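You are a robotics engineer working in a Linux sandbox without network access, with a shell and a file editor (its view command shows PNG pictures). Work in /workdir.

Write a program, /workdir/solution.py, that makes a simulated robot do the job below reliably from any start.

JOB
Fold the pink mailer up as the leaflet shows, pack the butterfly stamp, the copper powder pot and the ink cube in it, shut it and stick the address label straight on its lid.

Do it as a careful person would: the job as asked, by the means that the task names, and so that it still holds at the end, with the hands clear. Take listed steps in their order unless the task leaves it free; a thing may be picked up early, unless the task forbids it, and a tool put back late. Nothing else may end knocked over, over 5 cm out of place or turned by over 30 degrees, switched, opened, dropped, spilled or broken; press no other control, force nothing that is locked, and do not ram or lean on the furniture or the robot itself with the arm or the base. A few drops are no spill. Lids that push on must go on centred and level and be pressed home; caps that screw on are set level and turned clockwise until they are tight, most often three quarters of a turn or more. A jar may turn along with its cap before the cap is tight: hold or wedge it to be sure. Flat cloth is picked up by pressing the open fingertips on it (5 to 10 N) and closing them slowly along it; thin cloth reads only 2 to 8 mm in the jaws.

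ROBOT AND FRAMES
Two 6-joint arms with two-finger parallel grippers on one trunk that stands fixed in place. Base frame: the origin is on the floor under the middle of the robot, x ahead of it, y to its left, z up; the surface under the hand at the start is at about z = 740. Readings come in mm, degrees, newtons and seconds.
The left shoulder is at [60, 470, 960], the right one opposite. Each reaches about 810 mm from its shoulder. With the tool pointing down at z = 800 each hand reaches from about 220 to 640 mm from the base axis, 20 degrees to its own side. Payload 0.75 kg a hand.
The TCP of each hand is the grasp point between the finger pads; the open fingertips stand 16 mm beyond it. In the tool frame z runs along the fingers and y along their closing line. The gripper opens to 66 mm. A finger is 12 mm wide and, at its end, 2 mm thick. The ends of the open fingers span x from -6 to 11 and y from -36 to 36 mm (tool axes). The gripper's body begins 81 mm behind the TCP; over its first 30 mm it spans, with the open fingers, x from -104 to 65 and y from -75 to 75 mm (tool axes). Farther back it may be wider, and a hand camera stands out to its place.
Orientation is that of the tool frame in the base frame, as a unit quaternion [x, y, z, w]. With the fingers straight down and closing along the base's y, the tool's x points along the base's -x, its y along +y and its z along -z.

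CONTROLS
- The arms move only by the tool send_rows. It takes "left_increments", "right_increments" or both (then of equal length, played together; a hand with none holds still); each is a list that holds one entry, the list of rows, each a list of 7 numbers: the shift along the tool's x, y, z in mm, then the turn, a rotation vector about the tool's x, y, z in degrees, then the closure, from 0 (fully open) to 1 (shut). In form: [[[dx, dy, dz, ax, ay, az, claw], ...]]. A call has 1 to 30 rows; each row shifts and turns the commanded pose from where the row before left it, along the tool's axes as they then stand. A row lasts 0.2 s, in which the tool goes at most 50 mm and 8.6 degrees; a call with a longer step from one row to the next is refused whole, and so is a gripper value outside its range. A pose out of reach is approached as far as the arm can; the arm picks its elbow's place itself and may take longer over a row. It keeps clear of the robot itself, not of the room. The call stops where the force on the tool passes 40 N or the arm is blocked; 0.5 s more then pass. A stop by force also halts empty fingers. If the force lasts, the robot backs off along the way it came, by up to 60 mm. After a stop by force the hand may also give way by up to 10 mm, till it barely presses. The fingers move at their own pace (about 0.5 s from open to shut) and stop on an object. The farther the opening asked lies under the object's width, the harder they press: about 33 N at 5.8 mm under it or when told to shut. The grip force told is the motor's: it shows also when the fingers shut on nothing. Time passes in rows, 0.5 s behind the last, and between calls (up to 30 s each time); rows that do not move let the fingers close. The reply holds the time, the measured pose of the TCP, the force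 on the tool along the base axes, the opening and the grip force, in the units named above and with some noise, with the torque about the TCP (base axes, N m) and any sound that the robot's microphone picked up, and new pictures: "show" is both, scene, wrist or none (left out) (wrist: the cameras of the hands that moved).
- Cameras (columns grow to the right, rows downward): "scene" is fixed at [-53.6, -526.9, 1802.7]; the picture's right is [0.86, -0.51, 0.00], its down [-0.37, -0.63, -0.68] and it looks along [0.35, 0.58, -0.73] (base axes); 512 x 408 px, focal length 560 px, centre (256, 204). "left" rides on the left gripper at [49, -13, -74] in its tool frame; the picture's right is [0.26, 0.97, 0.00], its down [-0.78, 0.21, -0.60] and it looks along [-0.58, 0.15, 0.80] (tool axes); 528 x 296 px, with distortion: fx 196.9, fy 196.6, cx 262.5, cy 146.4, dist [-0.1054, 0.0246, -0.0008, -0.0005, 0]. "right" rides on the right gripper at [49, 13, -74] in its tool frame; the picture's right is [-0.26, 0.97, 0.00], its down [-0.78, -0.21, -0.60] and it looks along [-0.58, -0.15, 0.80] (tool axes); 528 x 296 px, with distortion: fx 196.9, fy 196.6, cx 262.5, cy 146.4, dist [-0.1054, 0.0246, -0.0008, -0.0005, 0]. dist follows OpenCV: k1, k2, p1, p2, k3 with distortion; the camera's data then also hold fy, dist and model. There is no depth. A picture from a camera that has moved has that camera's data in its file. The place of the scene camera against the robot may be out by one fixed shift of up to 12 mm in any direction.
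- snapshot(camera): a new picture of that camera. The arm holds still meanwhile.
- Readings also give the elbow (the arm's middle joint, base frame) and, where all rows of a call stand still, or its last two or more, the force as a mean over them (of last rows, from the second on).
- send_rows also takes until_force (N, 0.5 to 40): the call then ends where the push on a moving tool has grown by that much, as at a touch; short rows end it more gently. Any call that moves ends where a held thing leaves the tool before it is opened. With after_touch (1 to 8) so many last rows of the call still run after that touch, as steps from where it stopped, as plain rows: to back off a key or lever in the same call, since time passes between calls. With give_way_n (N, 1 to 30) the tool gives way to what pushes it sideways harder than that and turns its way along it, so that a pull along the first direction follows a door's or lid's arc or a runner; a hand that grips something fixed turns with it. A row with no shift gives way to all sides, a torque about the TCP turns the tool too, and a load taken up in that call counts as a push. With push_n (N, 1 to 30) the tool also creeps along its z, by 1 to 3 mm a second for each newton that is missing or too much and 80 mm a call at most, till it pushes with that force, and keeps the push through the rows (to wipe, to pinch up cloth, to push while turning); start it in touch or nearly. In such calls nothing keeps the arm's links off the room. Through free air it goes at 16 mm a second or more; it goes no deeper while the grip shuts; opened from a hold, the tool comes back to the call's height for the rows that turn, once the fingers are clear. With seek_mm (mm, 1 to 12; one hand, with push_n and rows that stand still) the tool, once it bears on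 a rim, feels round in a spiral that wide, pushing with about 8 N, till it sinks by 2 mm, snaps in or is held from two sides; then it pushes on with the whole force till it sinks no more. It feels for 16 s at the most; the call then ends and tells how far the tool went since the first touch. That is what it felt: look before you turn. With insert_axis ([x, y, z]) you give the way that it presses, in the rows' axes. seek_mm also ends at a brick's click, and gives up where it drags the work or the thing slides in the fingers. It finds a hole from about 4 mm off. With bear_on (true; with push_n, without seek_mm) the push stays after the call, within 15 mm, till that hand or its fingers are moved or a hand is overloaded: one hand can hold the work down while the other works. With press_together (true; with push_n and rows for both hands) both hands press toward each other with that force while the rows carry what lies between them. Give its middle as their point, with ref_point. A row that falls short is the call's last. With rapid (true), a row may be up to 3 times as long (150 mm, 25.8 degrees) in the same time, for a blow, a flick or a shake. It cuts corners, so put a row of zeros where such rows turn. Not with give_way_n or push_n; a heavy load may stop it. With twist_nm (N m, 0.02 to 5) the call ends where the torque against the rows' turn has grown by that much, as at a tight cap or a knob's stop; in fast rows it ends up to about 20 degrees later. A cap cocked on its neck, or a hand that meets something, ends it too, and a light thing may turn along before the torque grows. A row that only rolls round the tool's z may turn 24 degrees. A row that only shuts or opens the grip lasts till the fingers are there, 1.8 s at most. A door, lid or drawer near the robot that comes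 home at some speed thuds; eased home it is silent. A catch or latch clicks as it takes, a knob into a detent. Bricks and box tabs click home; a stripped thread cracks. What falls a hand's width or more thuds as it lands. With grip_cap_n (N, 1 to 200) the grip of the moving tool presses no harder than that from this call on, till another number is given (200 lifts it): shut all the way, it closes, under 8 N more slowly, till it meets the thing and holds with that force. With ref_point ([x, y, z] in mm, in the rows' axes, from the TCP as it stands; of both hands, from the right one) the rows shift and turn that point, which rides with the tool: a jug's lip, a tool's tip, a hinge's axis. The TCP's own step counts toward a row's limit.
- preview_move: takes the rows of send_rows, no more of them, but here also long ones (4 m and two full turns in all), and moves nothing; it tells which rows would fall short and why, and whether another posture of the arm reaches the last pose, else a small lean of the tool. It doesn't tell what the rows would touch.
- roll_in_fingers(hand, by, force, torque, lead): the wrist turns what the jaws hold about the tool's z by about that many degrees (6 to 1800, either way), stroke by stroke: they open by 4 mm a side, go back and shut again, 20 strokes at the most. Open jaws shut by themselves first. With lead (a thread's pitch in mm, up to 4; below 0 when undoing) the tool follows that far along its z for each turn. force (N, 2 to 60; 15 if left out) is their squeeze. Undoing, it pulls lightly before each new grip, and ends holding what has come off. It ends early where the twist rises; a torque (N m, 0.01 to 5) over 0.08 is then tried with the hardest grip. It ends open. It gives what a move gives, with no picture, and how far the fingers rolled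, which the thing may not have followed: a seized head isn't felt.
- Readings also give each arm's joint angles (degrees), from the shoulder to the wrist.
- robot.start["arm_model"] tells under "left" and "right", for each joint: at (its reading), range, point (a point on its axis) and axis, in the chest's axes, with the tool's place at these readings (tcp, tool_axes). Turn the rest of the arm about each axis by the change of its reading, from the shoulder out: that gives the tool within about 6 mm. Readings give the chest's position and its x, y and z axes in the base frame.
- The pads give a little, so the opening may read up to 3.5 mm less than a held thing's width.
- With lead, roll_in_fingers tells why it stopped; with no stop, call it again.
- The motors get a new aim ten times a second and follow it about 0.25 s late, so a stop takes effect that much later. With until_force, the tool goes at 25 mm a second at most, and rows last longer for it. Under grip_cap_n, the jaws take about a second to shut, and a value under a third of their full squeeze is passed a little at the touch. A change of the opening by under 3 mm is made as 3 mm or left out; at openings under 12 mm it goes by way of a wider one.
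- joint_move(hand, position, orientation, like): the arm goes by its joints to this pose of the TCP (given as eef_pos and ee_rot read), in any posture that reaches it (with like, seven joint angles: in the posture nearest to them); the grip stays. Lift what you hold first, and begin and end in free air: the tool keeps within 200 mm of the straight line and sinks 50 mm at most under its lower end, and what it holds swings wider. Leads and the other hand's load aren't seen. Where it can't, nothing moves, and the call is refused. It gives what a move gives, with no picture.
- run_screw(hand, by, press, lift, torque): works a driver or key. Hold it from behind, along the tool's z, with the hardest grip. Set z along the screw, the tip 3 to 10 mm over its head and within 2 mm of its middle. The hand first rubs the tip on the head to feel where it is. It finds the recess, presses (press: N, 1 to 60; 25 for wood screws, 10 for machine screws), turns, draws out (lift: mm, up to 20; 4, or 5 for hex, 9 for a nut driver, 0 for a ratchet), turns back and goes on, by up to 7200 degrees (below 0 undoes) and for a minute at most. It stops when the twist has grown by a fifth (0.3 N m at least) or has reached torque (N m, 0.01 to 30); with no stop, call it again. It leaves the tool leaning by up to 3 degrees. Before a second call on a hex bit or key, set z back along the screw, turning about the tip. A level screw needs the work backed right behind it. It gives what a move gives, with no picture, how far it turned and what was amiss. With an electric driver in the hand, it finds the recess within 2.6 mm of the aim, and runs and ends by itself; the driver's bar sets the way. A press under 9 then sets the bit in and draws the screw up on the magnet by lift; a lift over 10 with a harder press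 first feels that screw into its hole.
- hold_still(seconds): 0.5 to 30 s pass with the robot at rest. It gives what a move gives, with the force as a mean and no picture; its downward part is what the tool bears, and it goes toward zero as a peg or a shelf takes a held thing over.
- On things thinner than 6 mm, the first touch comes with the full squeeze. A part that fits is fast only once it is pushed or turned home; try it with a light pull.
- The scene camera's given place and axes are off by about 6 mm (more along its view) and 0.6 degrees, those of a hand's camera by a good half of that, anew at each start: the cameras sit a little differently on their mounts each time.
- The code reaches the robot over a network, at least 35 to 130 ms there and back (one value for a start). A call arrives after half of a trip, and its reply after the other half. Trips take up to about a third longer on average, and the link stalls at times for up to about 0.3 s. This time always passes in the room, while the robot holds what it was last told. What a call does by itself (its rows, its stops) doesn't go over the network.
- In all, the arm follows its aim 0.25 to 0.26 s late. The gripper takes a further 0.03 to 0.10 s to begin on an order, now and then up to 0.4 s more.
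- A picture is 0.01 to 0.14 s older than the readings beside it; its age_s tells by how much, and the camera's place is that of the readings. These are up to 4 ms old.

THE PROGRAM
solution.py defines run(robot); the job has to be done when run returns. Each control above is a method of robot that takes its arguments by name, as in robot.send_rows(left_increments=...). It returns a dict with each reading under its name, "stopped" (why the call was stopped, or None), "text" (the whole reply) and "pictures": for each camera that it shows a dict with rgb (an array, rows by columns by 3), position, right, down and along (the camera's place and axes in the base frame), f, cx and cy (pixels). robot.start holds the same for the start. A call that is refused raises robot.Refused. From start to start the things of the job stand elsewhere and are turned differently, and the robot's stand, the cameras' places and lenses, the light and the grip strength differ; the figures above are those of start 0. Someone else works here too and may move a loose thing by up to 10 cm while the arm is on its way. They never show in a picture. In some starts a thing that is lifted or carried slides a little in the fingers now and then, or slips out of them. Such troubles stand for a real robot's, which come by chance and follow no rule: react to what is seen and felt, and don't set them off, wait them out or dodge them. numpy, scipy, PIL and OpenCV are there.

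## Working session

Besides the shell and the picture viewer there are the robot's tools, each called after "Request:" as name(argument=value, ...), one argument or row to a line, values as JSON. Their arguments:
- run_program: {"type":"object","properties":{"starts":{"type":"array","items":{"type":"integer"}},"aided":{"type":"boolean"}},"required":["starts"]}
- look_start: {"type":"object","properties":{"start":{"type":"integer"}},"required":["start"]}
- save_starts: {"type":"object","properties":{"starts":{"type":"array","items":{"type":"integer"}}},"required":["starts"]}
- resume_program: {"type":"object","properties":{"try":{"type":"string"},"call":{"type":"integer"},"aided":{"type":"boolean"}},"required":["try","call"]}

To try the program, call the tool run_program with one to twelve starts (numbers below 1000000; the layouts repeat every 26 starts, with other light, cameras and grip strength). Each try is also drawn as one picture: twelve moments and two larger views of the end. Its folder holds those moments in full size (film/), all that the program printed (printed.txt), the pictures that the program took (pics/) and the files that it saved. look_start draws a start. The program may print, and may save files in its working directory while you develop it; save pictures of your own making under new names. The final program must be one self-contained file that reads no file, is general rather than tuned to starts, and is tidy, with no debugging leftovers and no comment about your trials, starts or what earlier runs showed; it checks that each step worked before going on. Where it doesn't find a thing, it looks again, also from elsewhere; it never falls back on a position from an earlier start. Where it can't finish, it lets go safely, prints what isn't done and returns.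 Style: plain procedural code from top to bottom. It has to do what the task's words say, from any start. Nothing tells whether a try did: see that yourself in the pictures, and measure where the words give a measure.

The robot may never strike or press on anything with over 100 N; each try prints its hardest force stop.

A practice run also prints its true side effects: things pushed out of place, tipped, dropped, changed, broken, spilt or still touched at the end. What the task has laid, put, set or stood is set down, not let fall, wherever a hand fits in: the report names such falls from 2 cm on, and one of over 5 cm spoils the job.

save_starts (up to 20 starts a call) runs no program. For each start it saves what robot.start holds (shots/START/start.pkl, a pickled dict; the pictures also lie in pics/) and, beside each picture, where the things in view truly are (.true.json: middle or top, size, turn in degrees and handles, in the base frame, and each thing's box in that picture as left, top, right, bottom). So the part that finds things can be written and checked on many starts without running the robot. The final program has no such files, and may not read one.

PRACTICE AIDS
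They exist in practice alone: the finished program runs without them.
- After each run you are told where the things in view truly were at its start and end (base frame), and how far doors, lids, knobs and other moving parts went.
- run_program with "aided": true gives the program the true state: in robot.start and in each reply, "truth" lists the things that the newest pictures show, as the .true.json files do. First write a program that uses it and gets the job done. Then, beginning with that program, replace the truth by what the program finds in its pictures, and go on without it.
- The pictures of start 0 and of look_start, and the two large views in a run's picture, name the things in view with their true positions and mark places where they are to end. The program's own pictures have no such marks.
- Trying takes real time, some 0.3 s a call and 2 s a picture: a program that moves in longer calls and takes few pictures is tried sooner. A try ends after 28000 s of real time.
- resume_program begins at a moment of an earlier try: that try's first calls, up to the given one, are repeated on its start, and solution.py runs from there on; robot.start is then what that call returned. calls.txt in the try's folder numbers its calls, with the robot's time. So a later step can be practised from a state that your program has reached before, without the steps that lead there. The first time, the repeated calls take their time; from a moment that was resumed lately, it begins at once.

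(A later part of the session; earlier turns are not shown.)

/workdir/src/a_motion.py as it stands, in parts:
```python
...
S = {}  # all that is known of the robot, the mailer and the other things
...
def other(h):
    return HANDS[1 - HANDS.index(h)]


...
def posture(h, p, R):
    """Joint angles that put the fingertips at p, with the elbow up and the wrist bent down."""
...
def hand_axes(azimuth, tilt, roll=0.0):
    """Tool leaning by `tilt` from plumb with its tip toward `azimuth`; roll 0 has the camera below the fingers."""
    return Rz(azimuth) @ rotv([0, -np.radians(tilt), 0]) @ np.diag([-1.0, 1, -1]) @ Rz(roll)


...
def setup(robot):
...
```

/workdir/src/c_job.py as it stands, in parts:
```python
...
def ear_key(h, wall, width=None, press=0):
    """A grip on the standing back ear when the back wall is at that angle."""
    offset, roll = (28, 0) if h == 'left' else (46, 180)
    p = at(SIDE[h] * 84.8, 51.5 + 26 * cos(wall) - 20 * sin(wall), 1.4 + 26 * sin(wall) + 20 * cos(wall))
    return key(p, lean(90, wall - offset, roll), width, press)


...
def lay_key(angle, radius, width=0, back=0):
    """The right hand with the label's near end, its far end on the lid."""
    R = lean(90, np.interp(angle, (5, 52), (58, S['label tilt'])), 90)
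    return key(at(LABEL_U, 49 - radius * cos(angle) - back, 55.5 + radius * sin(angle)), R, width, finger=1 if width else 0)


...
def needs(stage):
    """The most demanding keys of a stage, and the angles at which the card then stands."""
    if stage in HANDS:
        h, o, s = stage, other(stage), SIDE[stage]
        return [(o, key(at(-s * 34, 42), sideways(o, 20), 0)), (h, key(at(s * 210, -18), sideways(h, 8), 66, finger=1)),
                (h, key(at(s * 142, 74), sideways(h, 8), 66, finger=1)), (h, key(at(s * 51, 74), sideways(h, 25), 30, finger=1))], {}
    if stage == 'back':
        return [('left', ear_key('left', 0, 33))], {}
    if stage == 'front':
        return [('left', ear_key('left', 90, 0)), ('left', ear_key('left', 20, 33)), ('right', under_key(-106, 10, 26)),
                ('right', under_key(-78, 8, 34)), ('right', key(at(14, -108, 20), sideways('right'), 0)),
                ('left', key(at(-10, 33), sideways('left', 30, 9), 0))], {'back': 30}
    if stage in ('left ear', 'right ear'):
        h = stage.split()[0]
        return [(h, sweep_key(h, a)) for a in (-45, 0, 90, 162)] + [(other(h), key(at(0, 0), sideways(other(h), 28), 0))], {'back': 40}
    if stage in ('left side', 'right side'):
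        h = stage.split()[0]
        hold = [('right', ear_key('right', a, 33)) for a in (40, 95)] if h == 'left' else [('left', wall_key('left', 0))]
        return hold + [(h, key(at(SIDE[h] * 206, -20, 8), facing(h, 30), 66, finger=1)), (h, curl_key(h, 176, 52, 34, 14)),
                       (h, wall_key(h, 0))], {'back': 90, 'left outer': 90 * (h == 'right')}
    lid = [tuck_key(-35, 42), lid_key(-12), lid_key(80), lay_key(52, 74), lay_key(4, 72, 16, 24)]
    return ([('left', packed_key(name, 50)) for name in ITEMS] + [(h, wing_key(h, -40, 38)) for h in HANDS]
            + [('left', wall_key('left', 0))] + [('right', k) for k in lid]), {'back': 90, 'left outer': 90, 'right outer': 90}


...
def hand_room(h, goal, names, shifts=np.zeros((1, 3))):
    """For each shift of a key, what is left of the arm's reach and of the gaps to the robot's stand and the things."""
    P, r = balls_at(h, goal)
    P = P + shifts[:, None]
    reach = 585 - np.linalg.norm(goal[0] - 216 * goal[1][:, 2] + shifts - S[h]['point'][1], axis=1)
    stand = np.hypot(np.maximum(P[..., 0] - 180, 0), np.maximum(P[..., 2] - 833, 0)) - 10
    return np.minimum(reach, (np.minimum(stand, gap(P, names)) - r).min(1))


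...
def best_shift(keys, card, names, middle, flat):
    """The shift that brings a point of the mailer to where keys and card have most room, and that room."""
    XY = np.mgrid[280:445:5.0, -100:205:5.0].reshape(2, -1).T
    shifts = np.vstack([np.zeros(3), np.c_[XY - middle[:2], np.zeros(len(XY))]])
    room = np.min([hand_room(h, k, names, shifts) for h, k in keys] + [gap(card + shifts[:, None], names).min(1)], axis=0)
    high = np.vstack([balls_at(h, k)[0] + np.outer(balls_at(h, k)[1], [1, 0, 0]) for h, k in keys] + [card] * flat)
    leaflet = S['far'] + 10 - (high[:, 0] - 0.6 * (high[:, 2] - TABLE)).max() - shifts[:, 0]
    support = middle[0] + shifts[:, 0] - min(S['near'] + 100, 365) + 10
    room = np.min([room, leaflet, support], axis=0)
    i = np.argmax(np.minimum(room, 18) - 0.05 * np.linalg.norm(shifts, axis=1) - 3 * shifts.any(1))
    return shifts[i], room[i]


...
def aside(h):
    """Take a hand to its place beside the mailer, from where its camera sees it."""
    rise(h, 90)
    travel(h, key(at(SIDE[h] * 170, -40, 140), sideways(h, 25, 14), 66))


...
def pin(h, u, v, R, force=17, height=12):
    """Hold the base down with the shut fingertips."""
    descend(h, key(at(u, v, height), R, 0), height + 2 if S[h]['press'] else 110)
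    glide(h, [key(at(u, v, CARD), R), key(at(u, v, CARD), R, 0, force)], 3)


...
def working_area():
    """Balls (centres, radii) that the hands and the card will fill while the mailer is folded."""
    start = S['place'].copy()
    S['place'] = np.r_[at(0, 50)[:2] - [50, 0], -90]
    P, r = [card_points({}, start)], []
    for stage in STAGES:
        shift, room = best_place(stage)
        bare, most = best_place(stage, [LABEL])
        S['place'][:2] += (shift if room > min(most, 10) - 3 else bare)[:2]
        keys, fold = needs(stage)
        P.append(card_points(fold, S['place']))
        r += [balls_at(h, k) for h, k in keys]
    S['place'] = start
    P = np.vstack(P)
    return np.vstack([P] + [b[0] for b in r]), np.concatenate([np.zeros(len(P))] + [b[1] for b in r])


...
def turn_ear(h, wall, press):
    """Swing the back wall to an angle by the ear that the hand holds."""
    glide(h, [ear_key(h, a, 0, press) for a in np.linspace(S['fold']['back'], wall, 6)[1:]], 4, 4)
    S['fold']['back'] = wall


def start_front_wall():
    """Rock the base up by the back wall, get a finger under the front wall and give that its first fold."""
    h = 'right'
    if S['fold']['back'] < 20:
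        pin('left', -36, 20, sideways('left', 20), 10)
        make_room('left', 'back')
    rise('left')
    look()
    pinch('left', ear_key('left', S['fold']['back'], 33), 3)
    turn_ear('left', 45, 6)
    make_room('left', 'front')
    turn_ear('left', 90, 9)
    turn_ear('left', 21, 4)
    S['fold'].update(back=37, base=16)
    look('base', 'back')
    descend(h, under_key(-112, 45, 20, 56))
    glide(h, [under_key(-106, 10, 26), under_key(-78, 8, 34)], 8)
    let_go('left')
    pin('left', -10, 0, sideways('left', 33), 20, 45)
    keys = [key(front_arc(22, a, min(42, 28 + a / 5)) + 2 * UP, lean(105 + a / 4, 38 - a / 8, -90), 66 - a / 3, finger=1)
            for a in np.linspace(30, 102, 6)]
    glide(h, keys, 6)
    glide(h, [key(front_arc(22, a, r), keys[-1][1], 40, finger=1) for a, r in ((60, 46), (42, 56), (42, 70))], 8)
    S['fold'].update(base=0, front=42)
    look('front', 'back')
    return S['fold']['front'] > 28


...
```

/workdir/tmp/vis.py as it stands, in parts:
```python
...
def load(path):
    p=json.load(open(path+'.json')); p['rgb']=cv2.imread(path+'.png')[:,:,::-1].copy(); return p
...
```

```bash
    look('front')
    return S['fold']['front'] > 82


def raise_side(h):
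    """Get a finger under the lifted inner wall and break the outer wall's crease."""
    R = facing(h, 30)

    def lift(angle, radius):
        return key(side_arc(h, 88.2, -20, angle, radius), R, 66, finger=1)

    descend(h, key(at(SIDE[h] * 204, -20, 8), R, 66, finger=1))
    glide(h, [key(at(SIDE[h] * 180, -20, 8), R, 66, finger=1), lift(15, 88), lift(30, 88)], 4)
    glide(h, [lift(a, 88) for a in (45, 60, 75, 88)])
    glide(h, [lift(65, 95), lift(48, 115), lift(45, 165)], 8)
    S['fold'][h + ' outer'] = 34


def roll_side(h):
    """Stand an outer wall up, curl its inner wall over the ears and press the tab into its slot."""
    o, creases = other(h), [h + ' outer', h + ' top', h + ' inner']
    if h == 'left' and S[o]['opening'] >= S[o]['width'] - 0.8:
        pin(o, 5, 5, sideways(o, 28))
        make_room(o, 'left side')
        rise(o)
        look()
        pinch(o, ear_key(o, S['fold']['back'], 33), 6)
    if h == 'left':
        turn_ear(o, 82, 11)
    elif not S[o]['press']:
        pinch(o, wall_key(o, 24), 8, 75)
        make_room(o, 'right side')
    look()
    if S['fold'][h + ' outer'] < 25:
        raise_side(h)
        look(*creases)
    descend(h, curl_key(h, 176, 52, 34, 14))
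    glide(h, [curl_key(h, 88.2 + 76 * cos(a), 1.4 + 76 * sin(a), 33 - (a - 45) / 8, 14 + (a - 45) / 4) for a in np.linspace(45, 108, 6)]
          + [curl_key(h, 57, 60, 25, 36)])
    if h == 'left':
        turn_ear(o, 95, 11)
    glide(h, [curl_key(h, 51, 45, 25, 42), curl_key(h, 53, 26, 18, 38), curl_key(h, 60, 15, 9, 29)], 3)
    z = where(h, fingertip(aimed(h)[1], S[h]['width'], -1))[0][2] - TABLE + 4
    S['clicked'] = False
    glide(h, [curl_key(h, 61, z, 8, 28), curl_key(h, 74, z + 2, 1, 14), curl_key(h, 79, z + 2, 0, 0)], 3)
    grip(h, 0)
    grip(h, 0, grip_cap_n=10)
    p, R = where(h)
    for press in (10, 18):
        glide(h, [key(p, R, 0, press)], 3)
    glide(h, [key(where(h)[0], R, 0)], 3)
    grip(h, 33, grip_cap_n=200)
    rise(h, 75)
    p, R = at(SIDE[h] * 83.5, -16, 57), facing(h)
    settle(h, key(p + 12 * UP, R, 0))
    for press in (13, 22):
        glide(h, [key(p, R, 0, press)], 3)
    rise(h, 75)
    S['fold'].update(dict.fromkeys(creases, 90))
    if h == 'left' and S['clicked']:
        let_go(o, 22, 12)
    look(*creases)
    return S['clicked']


# ---------------------------------------------------------------- packing and shutting

def place_tray():
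    """Slide the tray to where it is packed, shut and labelled."""
    h = 'left'
    if not S[h]['press']:
        pinch(h, wall_key(h, 24), 8, 75)
    make_room(h, 'tray')
    let_go(h)
    look()
    return np.linalg.norm(best_place('tray')[0]) < 15


def pack(name):
    h = 'left'
    gate = key(at(-200, -35, 100), packed_key(name)[1])
    if packed(name):
        return True
    descend(h, gate)
    pick_up(name)
    descend(h, gate, 100)
    locate(())
    goal = packed_key(name)
    glide(h, [key(at(ITEMS[name]['goal'][0], -25, 85), goal[1])], 15, 7, True)
    settle(h, over(goal, 72))
    set_down(goal)
    S['seen'][name] = at(*ITEMS[name]['goal'], CARD + ITEMS[name]['size'][2]), S['place'][2]
    glide(h, [key(at(ITEMS[name]['goal'][0], -20, 90), goal[1], 66)], 15, 7, True)
    found = spot(name, h)
    glide(h, [gate], 20, 7, True)
    return (found or search(name)) and packed(name)


def packed(name):
    u, v, z = (S['seen'][name][0] - at(0, 0)) @ Rz(S['place'][2])
    return abs(u) < 55 and abs(v) < 32 and z < 50


def fold_wing(h):
    descend(h, wing_key(h, -40, 38), 170)
    glide(h, [wing_key(h, a) for a in np.r_[-15:166:15, 175]])
    grip(h, 0)


def leave_wing(h):
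    glide(h, [wing_key(h, a, r) for a, r in ((175, 30), (150, 30), (120, 30), (90, 30), (55, 36), (40, 60))], 8)
    rise(h, 170)
    S['fold'][h + ' wing'] = 100


def fold_lid_flaps():
    """Fold both wings and the tuck flap of the upright lid, one hand always holding the lid."""
    h = 'right'
    look()
    pinch(h, key(at(10, LID, 134), sideways(h, 35, roll=180), 40), 6, 225)
    fold_wing('left')
    glide('left', [key(*aimed('left'), 0, 6)], 3)
    let_go(h, 30, 110)
    fold_wing(h)
    leave_wing(h)
    descend(h, tuck_key(-35, 42), 225)
    glide(h, [tuck_key(a) for a in (-15, 0, 15, 30, 45, 60, 75, 90, 105, 118, 130)])
    glide(h, [tuck_key(a, r) for a, r in ((100, 36), (70, 38), (40, 42), (20, 70))], 8)
    S['fold']['tuck'] = 55
    leave_wing('left')
    look('left wing', 'right wing', 'tuck', 'lid')
    return min(S['fold']['left wing'], S['fold']['right wing']) > 86 and S['fold']['tuck'] > 35


def shut_lid():
    """Break the lid's crease, then bring the lid down with one finger on it and one holding the tuck flap in."""
    h, o = 'right', 'left'
    span = np.array([cos(28), sin(28)])

    def on_flap(lid, tuck, lead):
        return vee_key(on_tuck(lid, tuck, 33), on_tuck(lid, tuck, 33) + 40 * span, lead)

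    def on_both(lid, tuck, depth, lead):
        return vee_key(on_tuck(lid, tuck, depth), on_lid(lid, 76), lead)

    def on_top(lid, radius, lead=(0, 0), press=0):
        return vee_key(on_lid(lid, radius) - 60 * span, on_lid(lid, radius), lead, press)

    R = sideways(o, 35)
    descend(o, key(at(-86, 5, 68), R, 0), 130)
    glide(o, [key(at(-86, 5, 56), R), key(at(-86, 5, 56), R, 0, 20)], 3)
    look()
    clear = vee_key(np.array([-20, 146]), np.array([-20, 146]) + 10 * span)
    if S['fold']['lid'] < 30:
        descend(h, lid_key(-12), 220)
        glide(h, [lid_key(a) for a in range(0, 81, 10)], 7)
        glide(h, [lid_key(a) for a in (65, 50, 36)] + [clear], 8)
    else:
        descend(h, clear, 200)
    glide(h, [on_flap(38, 50, (0, 0))], 8)
    glide(h, [on_flap(48, 55, (0, -2)), on_flap(55, 64, (1, -3)), on_flap(56, 80, (4, -3)), on_both(55, 98, 32, (7, -2)),
              on_both(55, 109, 31, (9, -2)), on_both(65, 108, 30, (9, -3)), on_both(76, 106, 25, (9, -4))], 4)
    glide(h, [on_top(78, 80, (0, -4))], 2)
    glide(h, [on_top(90, 82, (0, -2)), on_top(90, 82, press=12)], 3)
    rise(h, 130)
    rise(o, 130)
    S['fold'].update(lid=90, tuck=90)
    look('lid', 'tuck')
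    return S['fold']['lid'] > 85 and S['fold']['tuck'] > 80


# ---------------------------------------------------------------- the label

def label_key(y, z, width):
    """The right hand's lower fingertip at a place along the label in the feeder."""
    middle, yaw = S['seen'][LABEL]
    return key(middle + y * heading(yaw + 90) + z * UP, hand_axes(yaw + 90, S['label tilt'], 90), width, finger=1)


def take_label():
    """Pinch the end of the label that stands out of the feeder and peel it off."""
    h = 'right'
    for S['label tilt'] in (45, 42, 39, 36):
        if hand_room(h, label_key(-62, -12, 40), [])[0] > 5:
            break
    descend(h, label_key(-66, 45, 40), 170)
    if not spot(LABEL, h) and not search(LABEL):
        return False
    descend(h, label_key(-62, -12, 40), 100)
    glide(h, [label_key(-36, -12, 40)], 4)
    glide(h, [label_key(-33, -6, 25), label_key(-32, 0, 8)], 2)
    grip(h, 0)
    glide(h, [label_key(-30, 20, 0), label_key(-35, 45, 0), label_key(-60, 80, 0)], 3)
    return True


def stick_label():
    """Set the label's far end on the lid, lay it down toward the front and press it on all over."""
    h, o = 'right', 'left'
    R = sideways(o, 30)
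    look()
    if not take_label():
        return False
    descend(h, over(lay_key(52, 74), 130), 150)
    settle(h, over(lay_key(52, 74), 122))
    glide(h, [lay_key(a, r) for a, r in ((52, 74), (48, 73.8), (40, 73.5), (30, 73), (20, 72.5), (12, 72), (6, 72))], 3)
    descend(o, key(at(LABEL_U, 35, 70), R, 0))
    glide(o, [key(at(LABEL_U, 35, 56), R), key(at(LABEL_U, 35, 56), R, 0, 4)], 3)
    glide(h, [lay_key(6, 72, 16), lay_key(4, 72, 16, 12), lay_key(6, 72, 16, 24)], 2)
    aside(h)
    for u, v in [(u, v) for v in (30, 0, -30) for u in (0, -22, 22)]:
        p = at(LABEL_U + u, v, 56)
        glide(o, [key(aimed(o)[0], R), key(aimed(o)[0] + 10 * UP, R), key(p + 10 * UP, R), key(p, R), key(p, R, 0, 5)], 4)
    rise(o)
    look()
    S['seen'][LABEL] = at(LABEL_U, 0, 56), S['place'][2]
    return spot(LABEL, h) or spot(LABEL, o)


# ---------------------------------------------------------------- the job

def steps():
    """What has to be done, in order: its name, how often to try, the function and its arguments."""
    todo = [('find the things', 3, survey), ('clear a space for folding', 3, clear_space), ('turn the blank', 8, turn_blank)]
    for h in HANDS:
        todo += [('fold the %s back ear' % h, 3, fold_back_ear, h), ('lift the %s inner wall' % h, 3, lift_inner_wall, h)]
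    todo += [('lift the front wall', 3, start_front_wall), ('fold the front wall', 3, fold_front_wall)]
    todo += [('fold the %s front ear' % h, 3, fold_front_ear, h) for h in HANDS[::-1]]
    todo += [('set the front wall upright', 3, right_front_wall)]
    todo += [('roll the %s side wall' % h, 4, roll_side, h) for h in HANDS]
    todo += [('place the tray', 3, place_tray)] + [('pack the ' + name, 4, pack, name) for name in ITEMS]
    return todo + [('fold the flaps of the lid', 3, fold_lid_flaps), ('shut the lid', 3, shut_lid), ('stick the label on', 1, stick_label)]


def run(robot):
    setup(robot)
    todo = steps()
    try:
        while todo:
            what, tries, act, *args = todo[0]
            attempt(what, act, *args, tries=tries)
            todo.pop(0)
    except (Failed, robot.Refused) as trouble:
        print('Stopped: %s. Not done: %s.' % (trouble, '; '.join(step[0] for step in todo)))
        clear_hands()
E
python3 - <<'E'
import re
p='/workdir/src/a_motion.py'; s=open(p).read()
s=s.replace("""UP = np.array([0.0, 0.0, 1.0])
""","""UP = np.array([0.0, 0.0, 1.0])
LID = 54.5  # v of the upright lid
LABEL_U = 22.0  # u of the label's middle on the lid
STAMP, POT, CUBE, LABEL = 'butterfly stamp', 'copper powder pot', 'ink cube', 'address label'
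# size, place in the tray (u, v), the hand's pitch, and the fingertips' height and lead over the thing's middle
ITEMS = {STAMP: dict(size=np.array([50.0, 40, 24]), goal=(31, 0), pitch=22, grip=7, ahead=0),
         POT: dict(size=np.array([44.0, 44, 36]), goal=(-31, 21), pitch=35, grip=14, ahead=7),
         CUBE: dict(size=np.array([36.0, 36, 21]), goal=(-28, -24), pitch=19, grip=7, ahead=8)}
FEEDER = [((0, 40, -38), (58, 53, 38)), ((0, -29, -2), (36, 17, 3))]  # boxes (middle, half size) in the label's frame
STAGES = ('left', 'right', 'back', 'front', 'right ear', 'left ear', 'left side', 'right side', 'tray')
""")
s=s.replace("S.update(robot=robot, fold={}, seen={}, clicked=False, carrying=False)","S.update(robot=robot, fold=dict.fromkeys(PANELS, 0.0), seen={}, clicked=False, carrying=False)\n    S['label tilt'] = 45")
open(p,'w').write(s)
p='/workdir/src/b_vision.py'; s=open(p).read()
s=s.replace("def calibrate(pics, place):","def calibrate(pics):").replace("""    seen = []
    for pic in pics:
        pic['rays']""","""    seen, place = [], S['place']
    for pic in pics:
        pic['rays']""")
s=s.replace("""        for k, h in enumerate(HANDS):
            if 'finger' in S[h]:
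                out.append((x[12 * k + 6:12 * k + 9] - S[h]['finger']) / 0.5)
""","")
s=s.replace("""    return np.array(place) + x[24:]
""","""    S['place'] = place + x[24:]
    return True
""")
s=s.replace("""        'base': (None, (0, 0), (0, 1),""","""        'base': (None, (0, 51.5), (0, -1),""")
s=s[:s.index("PANELS = make_panels()")]+'''PANELS = make_panels()
PANEL_EDGE = {name: np.pad(edge_points(np.array(panel[3] + panel[3][:1], float), 3)[0], ((0, 0), (0, 1))) for name, panel in PANELS.items()}


def panel_frames(fold, place):
    """For each panel the turn and shift that take its flat (u, v, 0) to the base frame."""
    frames = {None: (Rz(place[2]), np.array([place[0], place[1], TABLE + CARD / 2]))}
    for name, (parent, crease, out, _) in PANELS.items():
        R, t = frames[parent]
        Q = rotv(np.radians(fold.get(name, 0.0)) * np.array([out[1], -out[0], 0]))
        c = np.array([crease[0], crease[1], 0])
        frames[name] = R @ Q, t + R @ (c - Q @ c)
    del frames[None]
    return frames


'''
open(p,'w').write(s)
E
cat > src/dev.py <<'E'


# ================================================================ development hooks
import pickle, sys, os, time
np.set_printoptions(precision=1, suppress=True, linewidth=200)
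CK, UPTO, USE = None, None, set()
NAMES = {'front wall': 'front', 'back wall': 'back', 'tuck flap': 'tuck', 'lid': 'lid'}
for _h in HANDS:
    NAMES.update({_h + ' outer wall': _h + ' outer', _h + ' wall top': _h + ' top', _h + ' inner wall': _h + ' inner', _h + ' lid wing': _h + ' wing',
                  _h + ' front ear': _h + ' front ear', _h + ' back ear': _h + ' back ear'})
def short(n):
    for a, b in {'left ': 'L', 'right ': 'R', 'front ear': 'fe', 'back ear': 'be', 'front': 'F', 'back': 'B', 'outer': 'out', 'inner': 'in', 'base': 'T'}.items():
        n = n.replace(a, b)
    return n
def note(*a):
    if 'MOCK' not in globals():
        with open('notes.txt', 'a') as f:
            print('%4d' % S['robot'].n, *a, file=f)
def dump(name, rec):
    if 'MOCK' not in globals():
        with open(name, 'ab') as f:
            pickle.dump(rec, f)
def local(h, point=TIP):
    return ((where(h, point)[0] - at(0, 0, 0)) @ Rz(S['place'][2])).round(1)
def callers():
    f, names = sys._getframe(1), []
    while f:
        names.append('%s:%d' % (f.f_code.co_name, f.f_lineno) if f.f_back and f.f_back.f_code.co_name == 'attempt' else f.f_code.co_name); f = f.f_back
    return '<'.join(n for n in names[:names.index('attempt')] if n not in ('take', 'play', 'g', 'check', 'send_rows', '<dictcomp>')) if 'attempt' in names else ''
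class Counter:
    def __init__(s, robot, n=0):
        s.robot, s.n, s.start, s.Refused, s.truth = robot, n, robot.start, robot.Refused, {}
    def __getattr__(s, k):
        f = getattr(s.robot, k)
        def g(*a, **kw):
            s.n += 1
            r = f(*a, **kw)
            if k == 'snapshot':
                s.truth = {t['name']: t for t in r.get('truth', [])}
            return r
        return g
_take = take
def take(reply):
    _take(reply)
    if 'cmd' in S['left'] and 'MOCK' not in globals():
        extra = [x for x in reply.get('text', '').split('\n') if not re.match(r'(left|right)[_ ]|t:|chest|truth', x) and 'picture' not in x]
        if extra:
            note('TEXT', str(extra)[:200])
        rec = dict(n=S['robot'].n, t=reply['t'], by=callers())
        for h in HANDS:
            a = S[h]
            Y = Rz(S['place'][2]) if 'place' in S else np.eye(3)
            rec[h] = dict(q=a['q'].copy(), aim=a['aim'].copy(), press=a['press'], F=np.array(reply[h + '_wrist_force']) @ Y, w=a['width'],
                          off=(where(h)[0] - aimed(h)[0]) @ Y, tip=local(h) if 'place' in S else where(h)[0])
        dump('log.pkl', rec)
    return reply
_view = view
def view(h):
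    pic = _view(h)
    pic['truth'], pic['n'] = S['robot'].truth, S['robot'].n
    pic['others'] = {k: (S[k]['q'].copy(), S[k]['width']) for k in HANDS}
    return pic
def gauge(p, yaw):
    """Truth frame -> calibrated frame."""
    a, b = S.get('gauge', (np.zeros(3), np.zeros(3)))
    d = Rz(b[2] - a[2]) @ [p[0] - a[0], p[1] - a[1], 0]
    return np.array([b[0] + d[0], b[1] + d[1], p[2]]), yaw + b[2] - a[2]
def true_state(T):
    fold = {NAMES[n[12:]]: t['now'] for n, t in T.items() if n[12:] in NAMES and 'now' in t}
    t = T.get('pink mailer')
    if t is None:
        return None, fold
    yaws = [t['yaw']]
    for n, k in (('right outer wall', 90), ('left outer wall', -90), ('front wall', 180), ('back wall', 0)):
        w = T.get('pink mailer ' + n)
        if w:
            a = np.degrees(np.arctan2(w['axis'][1], w['axis'][0])) + k
            yaws.append(t['yaw'] + (a - t['yaw'] + 90) % 180 - 90)
    yaw = np.mean(yaws)
    fold['base'] = t['tilt']
    p, yaw = gauge(np.array(t['centre']) - 51.5 * (1 - cos(t['tilt'])) * heading(yaw + 90), yaw)
    return np.r_[p[:2], yaw], fold
def scene_truth():
    S['robot'].snapshot(camera='scene')
    return S['robot'].truth
def describe(place, fold):
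    return '%s %s' % (np.round(place), ' '.join('%s=%.0f' % (short(n), a) for n, a in fold.items() if abs(a) > 1.5))
def packed_pic(pic):
    return dict({k: v for k, v in pic.items() if k not in ('rgb', 'rays')}, png=cv2.imencode('.png', pic['rgb'])[1])
def context():
    return dict(n=S['robot'].n, by=callers(), arms={h: {k: v for k, v in S[h].items()} for h in HANDS}, gauge=S.get('gauge'), place=np.copy(S.get('place')), fold=dict(S['fold']), seen=dict(S['seen']))
REAL = {k: globals().get(k) for k in ('locate', 'spot', 'search', 'overview', 'calibrate')}
def locate(creases):
    if 'MOCK' in globals():
        return
    pics = [view(h) for h in HANDS]
    T = dict(pics[0]['truth'], **pics[1]['truth'])
    place, fold = true_state(T)
    if place is None or any(n not in fold for n in creases if len(creases) < 6):
        T = dict(scene_truth(), **T)
        place, fold = true_state(T)
    dump('data.pkl', dict(context(), kind='locate', creases=tuple(creases), pics=[packed_pic(p) for p in pics], T=T))
    moved = place - S['place'] if place is not None else None
    if place is not None:
        S['place'] = place
    S['fold'].update(fold)
    note(describe(S['place'], S['fold']), '| moved', moved, '|', callers().split('<')[-1])
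def true_thing(T, name):
    t = T[name]
    return gauge(np.array(t['centre']) + [0, 0, t['size'][2] / 2], t['yaw'])
def spot(name, h):
    if 'MOCK' in globals():
        return True
    pic = view(h)
    dump('data.pkl', dict(context(), kind='spot', name=name, pics=[packed_pic(pic)], T=pic['truth']))
    if name not in pic['truth']:
        return False
    before = S['seen'][name][0]
    S['seen'][name] = true_thing(pic['truth'], name)
    note('spot', name, S['seen'][name], 'tilt', pic['truth'][name]['tilt'], 'moved', S['seen'][name][0] - before, 'in box', (S['seen'][name][0] - at(0, 0)) @ Rz(S['place'][2]), wrap(S['seen'][name][1] - S['place'][2]))
    return True
def search(name):
    if 'MOCK' in globals():
        return True
    T = scene_truth()
    if name not in T:
        T = S['first']
    S['seen'][name] = true_thing(T, name)
    return True
def overview():
    if 'MOCK' in globals():
        T = {t['name']: t for t in S['robot'].start['truth']}
        S['seen'] = {n: true_thing(T, n) for n in list(ITEMS) + [LABEL]}
    else:
        r = S['robot'].snapshot(camera='scene')
        T = dict({t['name']: t for t in S['robot'].start['truth']}, **S['robot'].truth)
        pics = [view(h) for h in HANDS]
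        for p in pics:
            T = dict(T, **p['truth'])
        dump('data.pkl', dict(context(), kind='overview', pics=[packed_pic(p) for p in [dict(r['pictures']['scene'])] + pics], T=T))
    S['first'] = T
    S.pop('gauge', None)
    S['place'] = true_state(T)[0]
    return True
def calibrate(pics):
    if 'MOCK' in globals():
        return True
    dump('data.pkl', dict(context(), kind='survey', pics=[packed_pic(p) for p in pics], T=S['first']))
    true = S['place'].copy()
    ok = REAL['calibrate'](pics)
    S['gauge'] = true, S['place'].copy()
    note('gauge', S['place'] - true)
    return ok
_attempt = attempt
def run(robot):
    first, t0 = 0, time.time()
    if CK:
        import base64
        d = pickle.loads(base64.b64decode(CK))
        S.clear(); S.update(d['S']); first = d['k'] + 1
        S['robot'] = Counter(robot, d['n'])
    else:
        setup(Counter(robot))
    for k, (what, tries, act, *args) in list(enumerate(steps()))[first:]:
        count = [0]
        def counted(*a):
            count[0] += 1
            return act(*a)
        note('== %d %s' % (k, what))
        try:
            attempt(what, counted, *args, tries=tries)
        except Failed as e:
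            print('FAILED step %d %s at call %d: %s' % (k, e, S['robot'].n, describe(S.get('place', 0), S['fold'])))
            return
        if count[0] > 1 + (act is turn_blank):
            print('step %d (%s) took %d tries' % (k, what, count[0]))
        if 'MOCK' not in globals():
            keep = {a: v for a, v in S.items() if a not in ('robot', 'reply')}
            pickle.dump(dict(S=keep, k=k, n=S['robot'].n), open('ck_%02d.pkl' % k, 'wb'))
        if k == UPTO:
            break
    print('ended after step %d, call %d, %.0f s real' % (k, S['robot'].n, time.time() - t0))
E
cat > mk.sh <<'E'
#!/bin/bash
# mk.sh [upto] [checkpoint] : dev build
cd /workdir; cat src/a_motion.py src/b_vision.py src/c_job.py src/dev.py > solution.py
[ -n "$1" ] && echo "UPTO = $1" >> solution.py
if [ -n "$2" ]; then echo "CK = '$(base64 -w0 $2)'" >> solution.py; python3 -c "import pickle,sys; d=pickle.load(open('$2','rb')); print('resume at call', d['n'])"; fi
python3 -m py_compile solution.py
E
chmod +x mk.sh
cat > dev/mock.py <<'E'
"""Kinematic stand-in: python3 dev/mock.py START...; checks reach and clearances only."""
import sys, pickle, json, glob, numpy as np, os, cv2
from scipy.spatial.transform import Rotation
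src=''.join(open('/workdir/src/%s.py'%n).read() for n in ('a_motion','b_vision','c_job','dev'))
V=int(os.environ.get('V',0))
def one(sn):
    start=pickle.load(open(f'/workdir/shots/{sn}/start.pkl','rb'))
    T={}
    for f in glob.glob(f'/workdir/shots/{sn}/pics/*.true.json'):
        for t in json.load(open(f))['things']: T[t['name']]=t
    start['truth']=list(T.values())
    G={'__name__':'sol'}; exec(compile(src,'solution.py','exec'),G); S=G['S']
    GRID={}
    for n,(_,_,_,o) in G['PANELS'].items():
        o=np.array(o,np.float32); g=[(u,v,0) for u in np.arange(o[:,0].min(),o[:,0].max(),9) for v in np.arange(o[:,1].min(),o[:,1].max(),9) if cv2.pointPolygonTest(o,(float(u),float(v)),False)>0]
        GRID[n]=np.array(g+[(*p,0) for p in G['edge_points'](np.vstack([o,o[:1]]),6)[0]])
    out=[]; seenbad={}
    class R:
        Refused=RuntimeError
        def __init__(s): s.start=start; s.r=dict(start,text='t: 0 click'); s.n=0; s.pics=0
        def send_rows(s,**k):
            s.n+=1; r=dict(s.r)
            for h in ('left','right'):
                rows=k.get(h+'_increments')
                if not rows: continue
                assert len(rows[0])<=30
                for w in rows[0]: assert np.linalg.norm(w[:3])<=50 and np.linalg.norm(w[3:6])<=8.6 and 0<=w[6]<=1
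                arm=S[h]; q=arm['aim']; p,Rm=G['fk'](arm,q)[:2]
                r[h+'_eef_pos']=list(p); r[h+'_ee_rot']=list(Rotation.from_matrix(Rm).as_quat()); r[h+'_joint angles']=list(np.insert(np.degrees(q),2,0))
                by=G['callers'](); w=66*(1-rows[0][-1][6]); n=len(rows[0])
                if w<0.1 and ('pinch' in by or 'fold_wing' in by or 0<s.r[h+'_gripper_width']==2.5): w=2.5
                if w<0.1 and ('pick_up' in by and by.startswith('grip') or S['carrying'] and h=='left'): w=40
                r[h+'_gripper_width']=w
            r['t']+=0.2*n+0.5; s.r=r; return r
        def snapshot(s,camera): s.pics+=1; return dict(s.r,pictures=start['pictures'])
    play=G['play']
    def checked(paths,free=False):
        for h,path in paths.items():
            o=G['other'](h); worst={}
            po,Ro=G['fk'](S[o],S[o]['aim'])[:2]; Bo=G['hand_balls'](o,S[o]['opening']); Po=po+Bo[:,:3]@Ro.T
            frames=G['panel_frames'](S['fold'],S['place']) if 'place' in S and V>1 else {}; keep=[2,3]+list(range(6,18))
            by=G['callers']().replace('checked<','')
            last=S[h]['aim']
            for q,w,_ in path:
                p,Rm=G['fk'](S[h],q)[:2]
                B=G['hand_balls'](h,w); P=p+B[:,:3]@Rm.T
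                d={'stand':(np.hypot(np.maximum(P[:,0]-180,0),np.maximum(P[:,2]-833,0))-B[:,3]).min()-6,'table':(P[8:,2]-740-B[8:,3]).min(),
                   'jump':25-np.degrees(np.abs(q-last).max()),'q6':175-abs(np.degrees(q[5]))}
                last=q
                if len(paths)==1: d['other']=(np.linalg.norm(P[:,None]-Po,axis=2)-B[:,3:]-Bo[:,3]).min()
                if 'far' in S: d['leaflet']=(S['far']+15-(P[:,0]+B[:,3]-0.6*(P[:,2]-740)))[np.abs(P[:,1]-T['pink mailer']['centre'][1])<230].min(initial=99)
                for n in S['seen']:
                    if not(('pack' in by or 'clear_space' in by) and n==cur[0] or 'label' in by and n=='address label'): d[n.split()[-1]]=(G['gap'](P,[n])-B[:,3]).min()
                for n,(Q,t) in frames.items():
                    if n!='base': d[n]=(np.linalg.norm((GRID[n]@Q.T+t)[:,None]-P[keep],axis=2)-B[keep,3]).min()+3
                for k,v in d.items(): worst[k]=min(worst.get(k,99),v)
            for k,v in worst.items():
                if v<3:
                    kk=(by.split('<')[-1] if V else by.split('<')[-1].split(':')[0],h[0],k); seenbad[kk]=min(seenbad.get(kk,99),round(v))
        return play(paths,free)
    G['play']=checked
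    cur=[None]; pick=G['pick_up']
    def pick_up(name):
        cur[0]=name
        if 'clear_space' in G['callers'](): out.append('MOVE '+name.split()[-1])
        return pick(name)
    G['pick_up']=pick_up
    mr=G['make_room']
    def make_room(h,stage):
        mr(h,stage); out.append('%s(%d,%d|%d)'%(G['short'](stage).replace('left','L').replace('right','R'),*S['place'][:2],G['best_place'](stage)[1]))
    G['make_room']=make_room
    att=G['attempt']
    def attempt(what,act,*a,tries):
        def named(*b): return act(*b)
        return att(what,act,*a,tries=tries)
    G['MOCK']=True
    def callers():
        f,names=sys._getframe(1),[]
        while f:
            names.append('%s:%d'%(f.f_code.co_name,f.f_lineno) if f.f_back and f.f_back.f_code.co_name=='counted' else f.f_code.co_name); f=f.f_back
        return '<'.join(n for n in names[:names.index('counted')] if n not in ('take','play','g','checked','send_rows','<dictcomp>')) if 'counted' in names else ''
    G['callers']=callers
    rb=R(); G['print']=lambda *a: out.append('\n   !! '+' '.join(map(str,a))[:150]) if not a[0].startswith('ended') else None
    G['run'](rb)
    print('%2d'%sn,' '.join(out),'calls',rb.n,'t',round(rb.r['t']))
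    if seenbad: print('     ',', '.join('%s %s %s %d'%(*k,v) for k,v in seenbad.items()))
os.chdir('/workdir/tmp')
for a in sys.argv[1:]: one(int(a))
E
python3 - <<'E'
p='/workdir/src/dev.py'; s=open(p).read()
s=s.replace("f.f_back.f_code.co_name == 'attempt'","f.f_back.f_code.co_name == 'counted'").replace("names[:names.index('attempt')]","names[:names.index('counted')]").replace("if 'attempt' in names","if 'counted' in names")
open(p,'w').write(s)
E
./mk.sh; time V=1 python3 dev/mock.py 5
```

```text
 5 MOVE pot MOVE cube L(380,15|19) R(380,15|19) B(375,105|18) F(405,75|18) F(405,75|18) Rear(405,75|18) Lear(405,75|18) Lside(375,15|20) Rside(375,15|20) tray(405,0|16) 
   !! Trouble while trying to stick the label on: the right hand cannot reach [409. -22. 890.] 
   !! FAILED step 20 could not stick the label on at call 388: [405.   0. -90.] F=88 B=95 lid=90 tuck=90 Lfe=85 Lbe=91 Lout=90 Ltop=90 Lin=90 Lwing=100 Rfe= calls 376 t 926
      clear_space:940 l jump 2, fold_front_ear:1079 r other -27, fold_front_ear:1081 r other -31, fold_front_ear:1084 l other -31, pack:1193 l stamp 0
real	0m26.011s
user	0m23.404s
sys	0m1.101s
```

```bash
cd /workdir && wc -l src/*.py dev/mock.py && python3 - <<'E'
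import pickle, numpy as np
G={}; exec(''.join(open('/workdir/src/%s.py'%n).read() for n in ('a_motion','b_vision','c_job')),G); globals().update(G)
class Rb: start=pickle.load(open('/workdir/shots/5/start.pkl','rb'))
setup(Rb)
print(np.degrees(S['right']['range']).round())
for x in (400,409,430):
  for y in (-60,-22,30,80):
    out=[]
    for z,tilt in ((150,45),(122,45),(62,58)):
        try: out.append(str(np.degrees(posture('right',np.array([x,y,740.+z]),hand_axes(0,tilt,90))).round()))
        except Failed as e: out.append('no')
    print(x,y,*out)
E
```

```text
  358 src/a_motion.py
  200 src/b_vision.py
  789 src/c_job.py
  182 src/dev.py
   88 dev/mock.py
 1617 total
[[-175.  175.]
 [-104.   70.]
 [   2.  178.]
 [-175.  175.]
 [-105.  126.]
 [-175.  175.]]
400 -60 no [  65.   30.   95.  -58.   49. -167.] [  69.   41.   99.  -82.   53. -139.]
400 -22 no no [  71.   46.   89.  -77.   55. -145.]
400 30 no no [  72.   53.   72.  -71.   59. -155.]
400 80 no no [  74.   63.   51.  -65.   64. -166.]
409 -60 no [  64.   31.   94.  -58.   49. -168.] [  68.   42.   98.  -83.   52. -139.]
409 -22 no no [  69.   46.   88.  -78.   54. -146.]
409 30 no no [  71.   54.   71.  -71.   58. -156.]
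409 80 [ 70.  56.  41. -45.  71. 171.] no [  73.   64.   50.  -65.   64. -167.]
430 -60 no no [  65.   43.   96.  -84.   51. -141.]
430 -22 no no [  67.   47.   85.  -78.   53. -148.]
430 30 no no [  69.   55.   68.  -71.   57. -158.]
430 80 [ 68.  59.  34. -44.  72. 167.] [ 68.  61.  37. -45.  69. 170.] [  71.   66.   46.  -64.   63. -170.]
```

```bash
cd /workdir && ls runs | tail -12; grep -h -E "stroke 1|rocked|under|pinned|front |ready|swapped|taken|held" runs/059*/printed.txt runs/051*/printed.txt runs/046*/printed.txt 2>/dev/null| cut -c1-170 | head -40
```

```text
048_start5
049_start5
050_start5
051_start5
052_start5
053_start5
054_start5
055_start5
056_start5
057_start5
058_start5
059_start5
[439s] held [358.0, 34.0, 741.0] y-88.0 t0 Lfe=90 Lin=87 Lout=90 Ltop=93 Lbe=90 F=89 B=89 Rbe=90 Rfe=87
[338s] swapped [366.0, -19.0, 742.0] y-87.0 t0 Lfe=84 B=25 F=93 Ltop=1 Lin=25 Rfe=87 Rbe=91 Lbe=89
[348s] taken [366.0, -19.0, 741.0] y-87.0 t0 Rbe=90 Lfe=83 Lbe=89 B=25 F=93 Ltop=1 Rfe=87
[360s] held [362.0, -22.0, 741.0] y-88.0 t0 Rbe=89 Rfe=87 Rtop=1 B=77 Rin=20 F=88 Lin=25
STOP stopped in row 4 (left hand): the held thing left the tool; the commanded pose is now the measured one
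```

```bash
cd /workdir && for r in 042 043 044 045; do echo == $r; grep -h -E "stroke|rocked|under|pinned|front |ready" runs/${r}*/printed.txt | cut -c1-150 | head -12; done
```

```text
== 042
[17s] pinned [389.0, 17.0, 741.0] y-90.0 t0
[62s] pinned [390.0, 20.0, 741.0] y-88.0 t0 Rbe=91
[109s] stroke 1 [391.0, 19.0, 741.0] y-87.0 t0 Lbe=89 B=65 Rbe=91
[113s] rocked [394.0, 20.0, 759.0] y-89.0 t20 Lbe=90 B=27 Rbe=91
[119s] under [395.0, 20.0, 759.0] y-89.0 t20 Lbe=90 Lout=1 B=26
[136s] pinned [-1.4  5.5  8.9] [399.0, 17.0, 744.0] y-86.0 t3 F=16 B=26 Lbe=90 Lout=1 Rbe=91 Rout=1
[145s] front [406.0, 21.0, 741.0] y-83.0 t0 B=25 F=40 Lbe=90 Rbe=91
== s_front done, call 70
[159s] pinned [402.0, 23.0, 741.0] y-84.0 t0 B=25 Lbe=90 Rbe=91 F=40
[176s] front [404.0, 24.0, 741.0] y-84.0 t0 B=25 F=89 Lbe=90 Rbe=91 Rfe=-39 Lfe=-39
    prelift('left'); bump('left'); look('ready', 'scene', 'left'); place_truth()
== 043
    prelift('left'); bump('left'); shift('right', (364, -24)); look('ready', 'scene', 'left'); place_truth()
== 044
[16s] pinned [389.0, 17.0, 741.0] y-90.0 t0
[86s] pinned [385.0, 59.0, 741.0] y-87.0 t0 Rbe=4 Rtop=1 Rin=1
[163s] stroke 1 [390.0, 13.0, 742.0] y-91.0 t0 Lout=1 Lbe=5
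[173s] rocked [390.0, 13.0, 742.0] y-91.0 t0 Lbe=5 Lout=1
[180s] under [390.0, 13.0, 742.0] y-91.0 t0 Lbe=5 Lout=1
[191s] pinned [-9.1  2.3  5.3] [390.0, 13.0, 741.0] y-91.0 t0 Lout=1 Lbe=5 Rbe=4
[198s] front [387.0, 14.0, 741.0] y-91.0 t0 Lbe=5 Rbe=4
== s_front done, call 101
[212s] pinned [387.0, 15.0, 741.0] y-91.0 t0 Lbe=5 Rbe=4
== 045
[18s] pinned [389.0, 16.0, 741.0] y-90.0 t0
[91s] pinned [390.0, 17.0, 741.0] y-89.0 t0 Rbe=92 Rtop=1 Rin=21
[170s] stroke 1 [390.0, 18.0, 741.0] y-89.0 t0 Lbe=89 Ltop=1 B=67 Lin=25 Rbe=92
[180s] rocked [396.0, 17.0, 765.0] y-90.0 t27 Lbe=90 Lout=1 Ltop=1 Lin=25 B=27 Rin=21
[187s] under [396.0, 17.0, 765.0] y-90.0 t27 Lbe=90 Lout=1 Ltop=1 B=27 Lin=25 Rtop=1
[198s] pinned [-8.2  1.5  5.5] [395.0, 16.0, 741.0] y-88.0 t0 F=31 B=26 Lbe=90 Lout=1 Rbe=92 Rout=1 Ltop=1
[205s] front [395.0, 16.0, 741.0] y-88.0 t0 B=26 F=49 Lbe=90 Lout=1 Rbe=92 Ltop=1 Rout=1
== s_front done, call 100
[222s] pinned [395.0, 16.0, 741.0] y-88.0 t0 B=26 Lbe=90 F=49 Rbe=92 Lout=1 Ltop=1 Rout=1
[238s] front [395.0, 16.0, 741.0] y-87.0 t0 B=26 F=88 Lbe=89 Rbe=91 Rfe=-36 Lfe=-36 Ltop=1
[324s] ready [367.0, -19.0, 741.0] y-87.0 t0 F=88 B=25 Rfe=87 Lfe=87 Rbe=91 Lbe=89 Rtop=1
```

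```bash
cd /workdir && python3 - <<'E'
p='/workdir/src/c_job.py'; s=open(p).read()
s=s.replace("offset, roll = (28, 0) if","offset, roll = (20, 0) if")
s=s.replace("[('left', ear_key('left', 90, 0)), ('left', ear_key('left', 20, 33))","[('left', ear_key('left', 82, 0)), ('left', ear_key('left', 18, 33))")
s=s.replace("""    turn_ear('left', 90, 9)
    turn_ear('left', 21, 4)
    S['fold'].update(back=37, base=16)""","""    turn_ear('left', 84, 9)
    turn_ear('left', 18, 4)
    S['fold'].update(back=35, base=17)""")
s=s.replace("np.maximum(P[..., 2] - 833, 0)) - 10","np.maximum(P[..., 2] - 833, 0)) - 5")
s=s.replace("np.minimum(room, 18) - 0.05 * np.linalg.norm(shifts, axis=1) - 3 * shifts.any(1)","np.minimum(room, 14) - 0.04 * np.linalg.norm(shifts, axis=1) - 3 * shifts.any(1)")
s=s.replace("room > min(most, 10) - 3","room > min(most, 9) - 3")
s=s.replace("S['label tilt'])), 90)","S['label tilt'])), -90)").replace("hand_axes(yaw + 90, S['label tilt'], 90)","hand_axes(yaw + 90, S['label tilt'], -90)")
s=s.replace('''    """Hold the base down with the shut fingertips."""
''','''    """Hold the base down with the shut fingertips, in place of the other hand."""
    if S[other(h)]['press']:
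        aside(other(h))
''')
open(p,'w').write(s)
E
(python3 dev/mock.py 0 1 2 3 4 5 6 7 8 9 10 11 12 > tmp/mockA.txt 2>&1 &  python3 dev/mock.py 13 14 15 16 17 18 19 20 21 22 23 24 25 > tmp/mockB.txt 2>&1; wait); cat tmp/mockA.txt tmp/mockB.txt | cut -c1-260
```

```text
 0 L(325,115|16) R(325,115|16) B(325,115|16) F(390,120|9) F(390,120|9) Rear(390,120|11) Lear(370,110|14) Lside(350,45|13) Rside(350,45|21) tray(385,45|1) 
   !! Trouble while trying to stick the label on: the right hand cannot reach [ 426. -170.  881.] 
   !! FAILED step 20 could not stick the label on at call 370: [385.  45. -90.] F=88 B=95 lid=90 tuck=90 Lfe=85 Lbe=91 Lout=90 Ltop=90 Lin=90 Lwing=100 Rfe= calls 358 t 903
      fold_front_ear l stand -8, fold_front_ear l jump -9, pack l stamp 0, stick_label r jump -6,  r jump 1
 1 L(345,10|19) R(345,10|19) B(340,15|16) F(395,15|14) F(395,15|14) Rear(395,15|40) Lear(395,15|40) Lside(390,10|14) Rside(390,10|61) tray(395,10|15) calls 370 t 934
      pack l stamp 0
 2 L(330,115|14) R(330,115|13) B(330,115|22) F(395,115|14) F(395,115|14) Rear(395,115|29) Lear(385,100|13) Lside(355,40|16) Rside(340,65|15) tray(395,15|15) calls 376 t 961
      fold_front_ear l jump -2, pack l stamp 0
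 3 L(320,65|14) R(320,65|22) B(320,65|22) F(395,65|14) F(395,65|14) Rear(395,65|40) Lear(395,65|36) Lside(375,25|14) Rside(375,25|61) tray(395,15|15) calls 370 t 939
      pack l stamp 0
 4 L(380,55|16) R(380,55|20) B(375,60|16) F(395,60|14) F(395,60|14) Rear(395,60|40) Lear(395,60|40) Lside(375,25|14) Rside(375,25|15) tray(395,15|15) calls 370 t 938
      pack l stamp 0, stick_label r jump -7
 5 L(385,5|14) R(385,5|14) B(365,35|10) F(395,25|14) F(395,25|14) Rear(395,25|14) Lear(395,25|14) Lside(395,0|14) Rside(395,0|12) tray(395,0|15) calls 359 t 903
      pack l stamp 0
 6 L(360,-5|16) R(360,-5|16) B(345,20|15) F(395,20|14) F(395,20|14) Rear(395,20|40) Lear(395,20|40) Lside(385,15|14) Rside(380,20|14) tray(395,15|15) calls 370 t 935
      pack l stamp 0
 7 
   !! Trouble while trying to turn the blank: the left hand cannot reach [ 479. -111.  880.] 
   !! FAILED step 2 the left hand cannot reach [ 479. -111.  880.] at call 34: [360.  17. 120.]  calls 22 t 75
 8 MOVE stamp L(292,-75|16) R(292,-75|16) B(290,-40|14) F(395,-10|14) F(395,-10|14) Rear(395,-10|28) Lear(395,-10|28) Lside(395,-10|21) Rside(395,-10|15) tray(395,-10|12) calls 372 t 928
      pack l stamp 0
 9 L(320,-60|16) R(320,-40|15) B(315,-20|8) F(395,-5|14) F(395,-5|14) Rear(395,-5|32) Lear(395,-5|32) Lside(395,-5|20) Rside(395,-5|22) tray(395,-5|15) calls 373 t 948
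      pack l stamp 0
10 L(316,-63|10) R(316,-63|10) B(310,-30|12) F(395,-15|14) F(395,-15|14) Rear(395,-15|37) Lear(395,-15|36) Lside(395,-15|22) Rside(360,-5|14) tray(395,-5|15) calls 360 t 912
      pack l stamp 0
11 L(345,2|14) R(345,2|14) B(340,15|16) F(395,15|14) F(395,15|14) Rear(395,15|22) Lear(395,15|22) Lside(390,10|14) Rside(390,10|44) tray(395,10|15) calls 369 t 929
      pack l jump -3, pack l stamp 0
12 L(392,-23|15) R(392,-23|15) B(370,50|14) F(395,45|14) F(395,45|14) Rear(395,45|16) Lear(395,45|16) Lside(375,25|14) Rside(375,25|20) tray(395,15|15) calls 370 t 935
      pack l stamp 0
13 L(350,60|15) R(350,60|15) B(350,60|15) F(395,60|14) F(395,60|14) Rear(395,60|32) Lear(395,60|32) Lside(375,25|14) Rside(375,25|46) tray(395,15|15) calls 370 t 942
      pack l jump -13, pack l stamp 0
14 L(331,-2|15) R(331,-2|16) B(331,-2|11) F(395,0|14) F(395,0|14) Rear(395,0|19) Lear(395,0|19) Lside(410,-15|15) Rside(410,-15|58) tray(405,-5|14) calls 368 t 928
      pack l stamp 0
15 
   !! Trouble while trying to turn the blank: the left hand cannot reach [ 428. -130.  880.] 
   !! FAILED step 2 the left hand cannot reach [ 428. -130.  880.] at call 34: [421.  45.  79.]  calls 22 t 75
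16 MOVE stamp L(285,-89|17) R(285,-89|15) B(285,-35|15) F(400,5|16) F(400,5|16) Rear(400,5|41) Lear(400,5|41) Lside(400,5|13) Rside(400,5|28) tray(400,5|20) calls 374 t 932
      pack l stamp 0
17 L(370,85|15) R(370,85|10) B(370,85|15) F(395,85|14) F(395,85|14) Rear(395,85|40) Lear(395,85|20) Lside(370,30|13) Rside(370,85|14) tray(395,15|15) calls 374 t 954
      fold_front_ear l jump 3, pack l stamp 0
18 L(339,66|16) R(339,66|16) B(339,66|16) F(395,65|14) F(395,65|14) Rear(395,65|40) Lear(395,65|36) Lside(375,25|14) Rside(370,40|15) tray(395,15|15) calls 373 t 950
      pack l stamp 0
19 L(299,103|19) R(299,103|19) B(299,103|19) F(395,105|14) F(395,105|14) Rear(395,105|25) Lear(390,95|15) Lside(350,45|13) Rside(350,45|19) tray(390,25|10) calls 374 t 953
      fold_front_ear l jump 0, pack l stamp 0
20 L(320,-14|16) R(320,-14|16) B(320,-14|11) F(395,-5|14) F(395,-5|14) Rear(395,-5|27) Lear(395,-5|27) Lside(395,-5|20) Rside(395,-5|30) tray(395,-5|15) calls 366 t 932
      pack l stamp 0
21 L(341,41|16) R(341,41|16) B(341,41|16) F(395,40|14) F(395,40|14) Rear(395,40|33) Lear(395,40|33) Lside(375,25|14) Rside(375,25|61) tray(395,15|15) calls 368 t 928
      pack l stamp 0
22 L(315,35|16) R(310,40|14) B(310,40|24) F(395,40|14) F(395,40|14) Rear(395,40|23) Lear(395,40|23) Lside(345,20|7) Rside(305,25|14) tray(395,15|15) calls 376 t 961
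      survey r jump 3, roll_side r stand -1, pack l stamp 0
23 L(315,-55|23) R(315,-55|23) B(300,-30|14) F(390,-20|8) F(390,-20|8) Rear(385,-25|14) Lear(385,-25|14) Lside(375,-45|14) Rside(375,-45|61) tray(395,-10|14) calls 372 t 947
      pack l stamp 0
24 L(359,76|15) R(359,76|15) B(359,76|15) F(395,75|14) F(395,75|14) Rear(395,75|40) Lear(395,75|28) Lside(355,40|16) Rside(355,40|23) tray(395,15|15) calls 370 t 940
      pack l stamp 0
25 
   !! Trouble while trying to fold the left back ear: the right hand cannot reach [437.  77. 850.] 
   !! Trouble while trying to fold the left back ear: the right hand cannot reach [437.  77. 850.] 
   !! Trouble while trying to fold the left back ear: the right hand cannot reach [437.  77. 850.] 
   !! FAILED step 3 could not fold the left back ear at call 47: [395. 111. -91.]  calls 35 t 100
```

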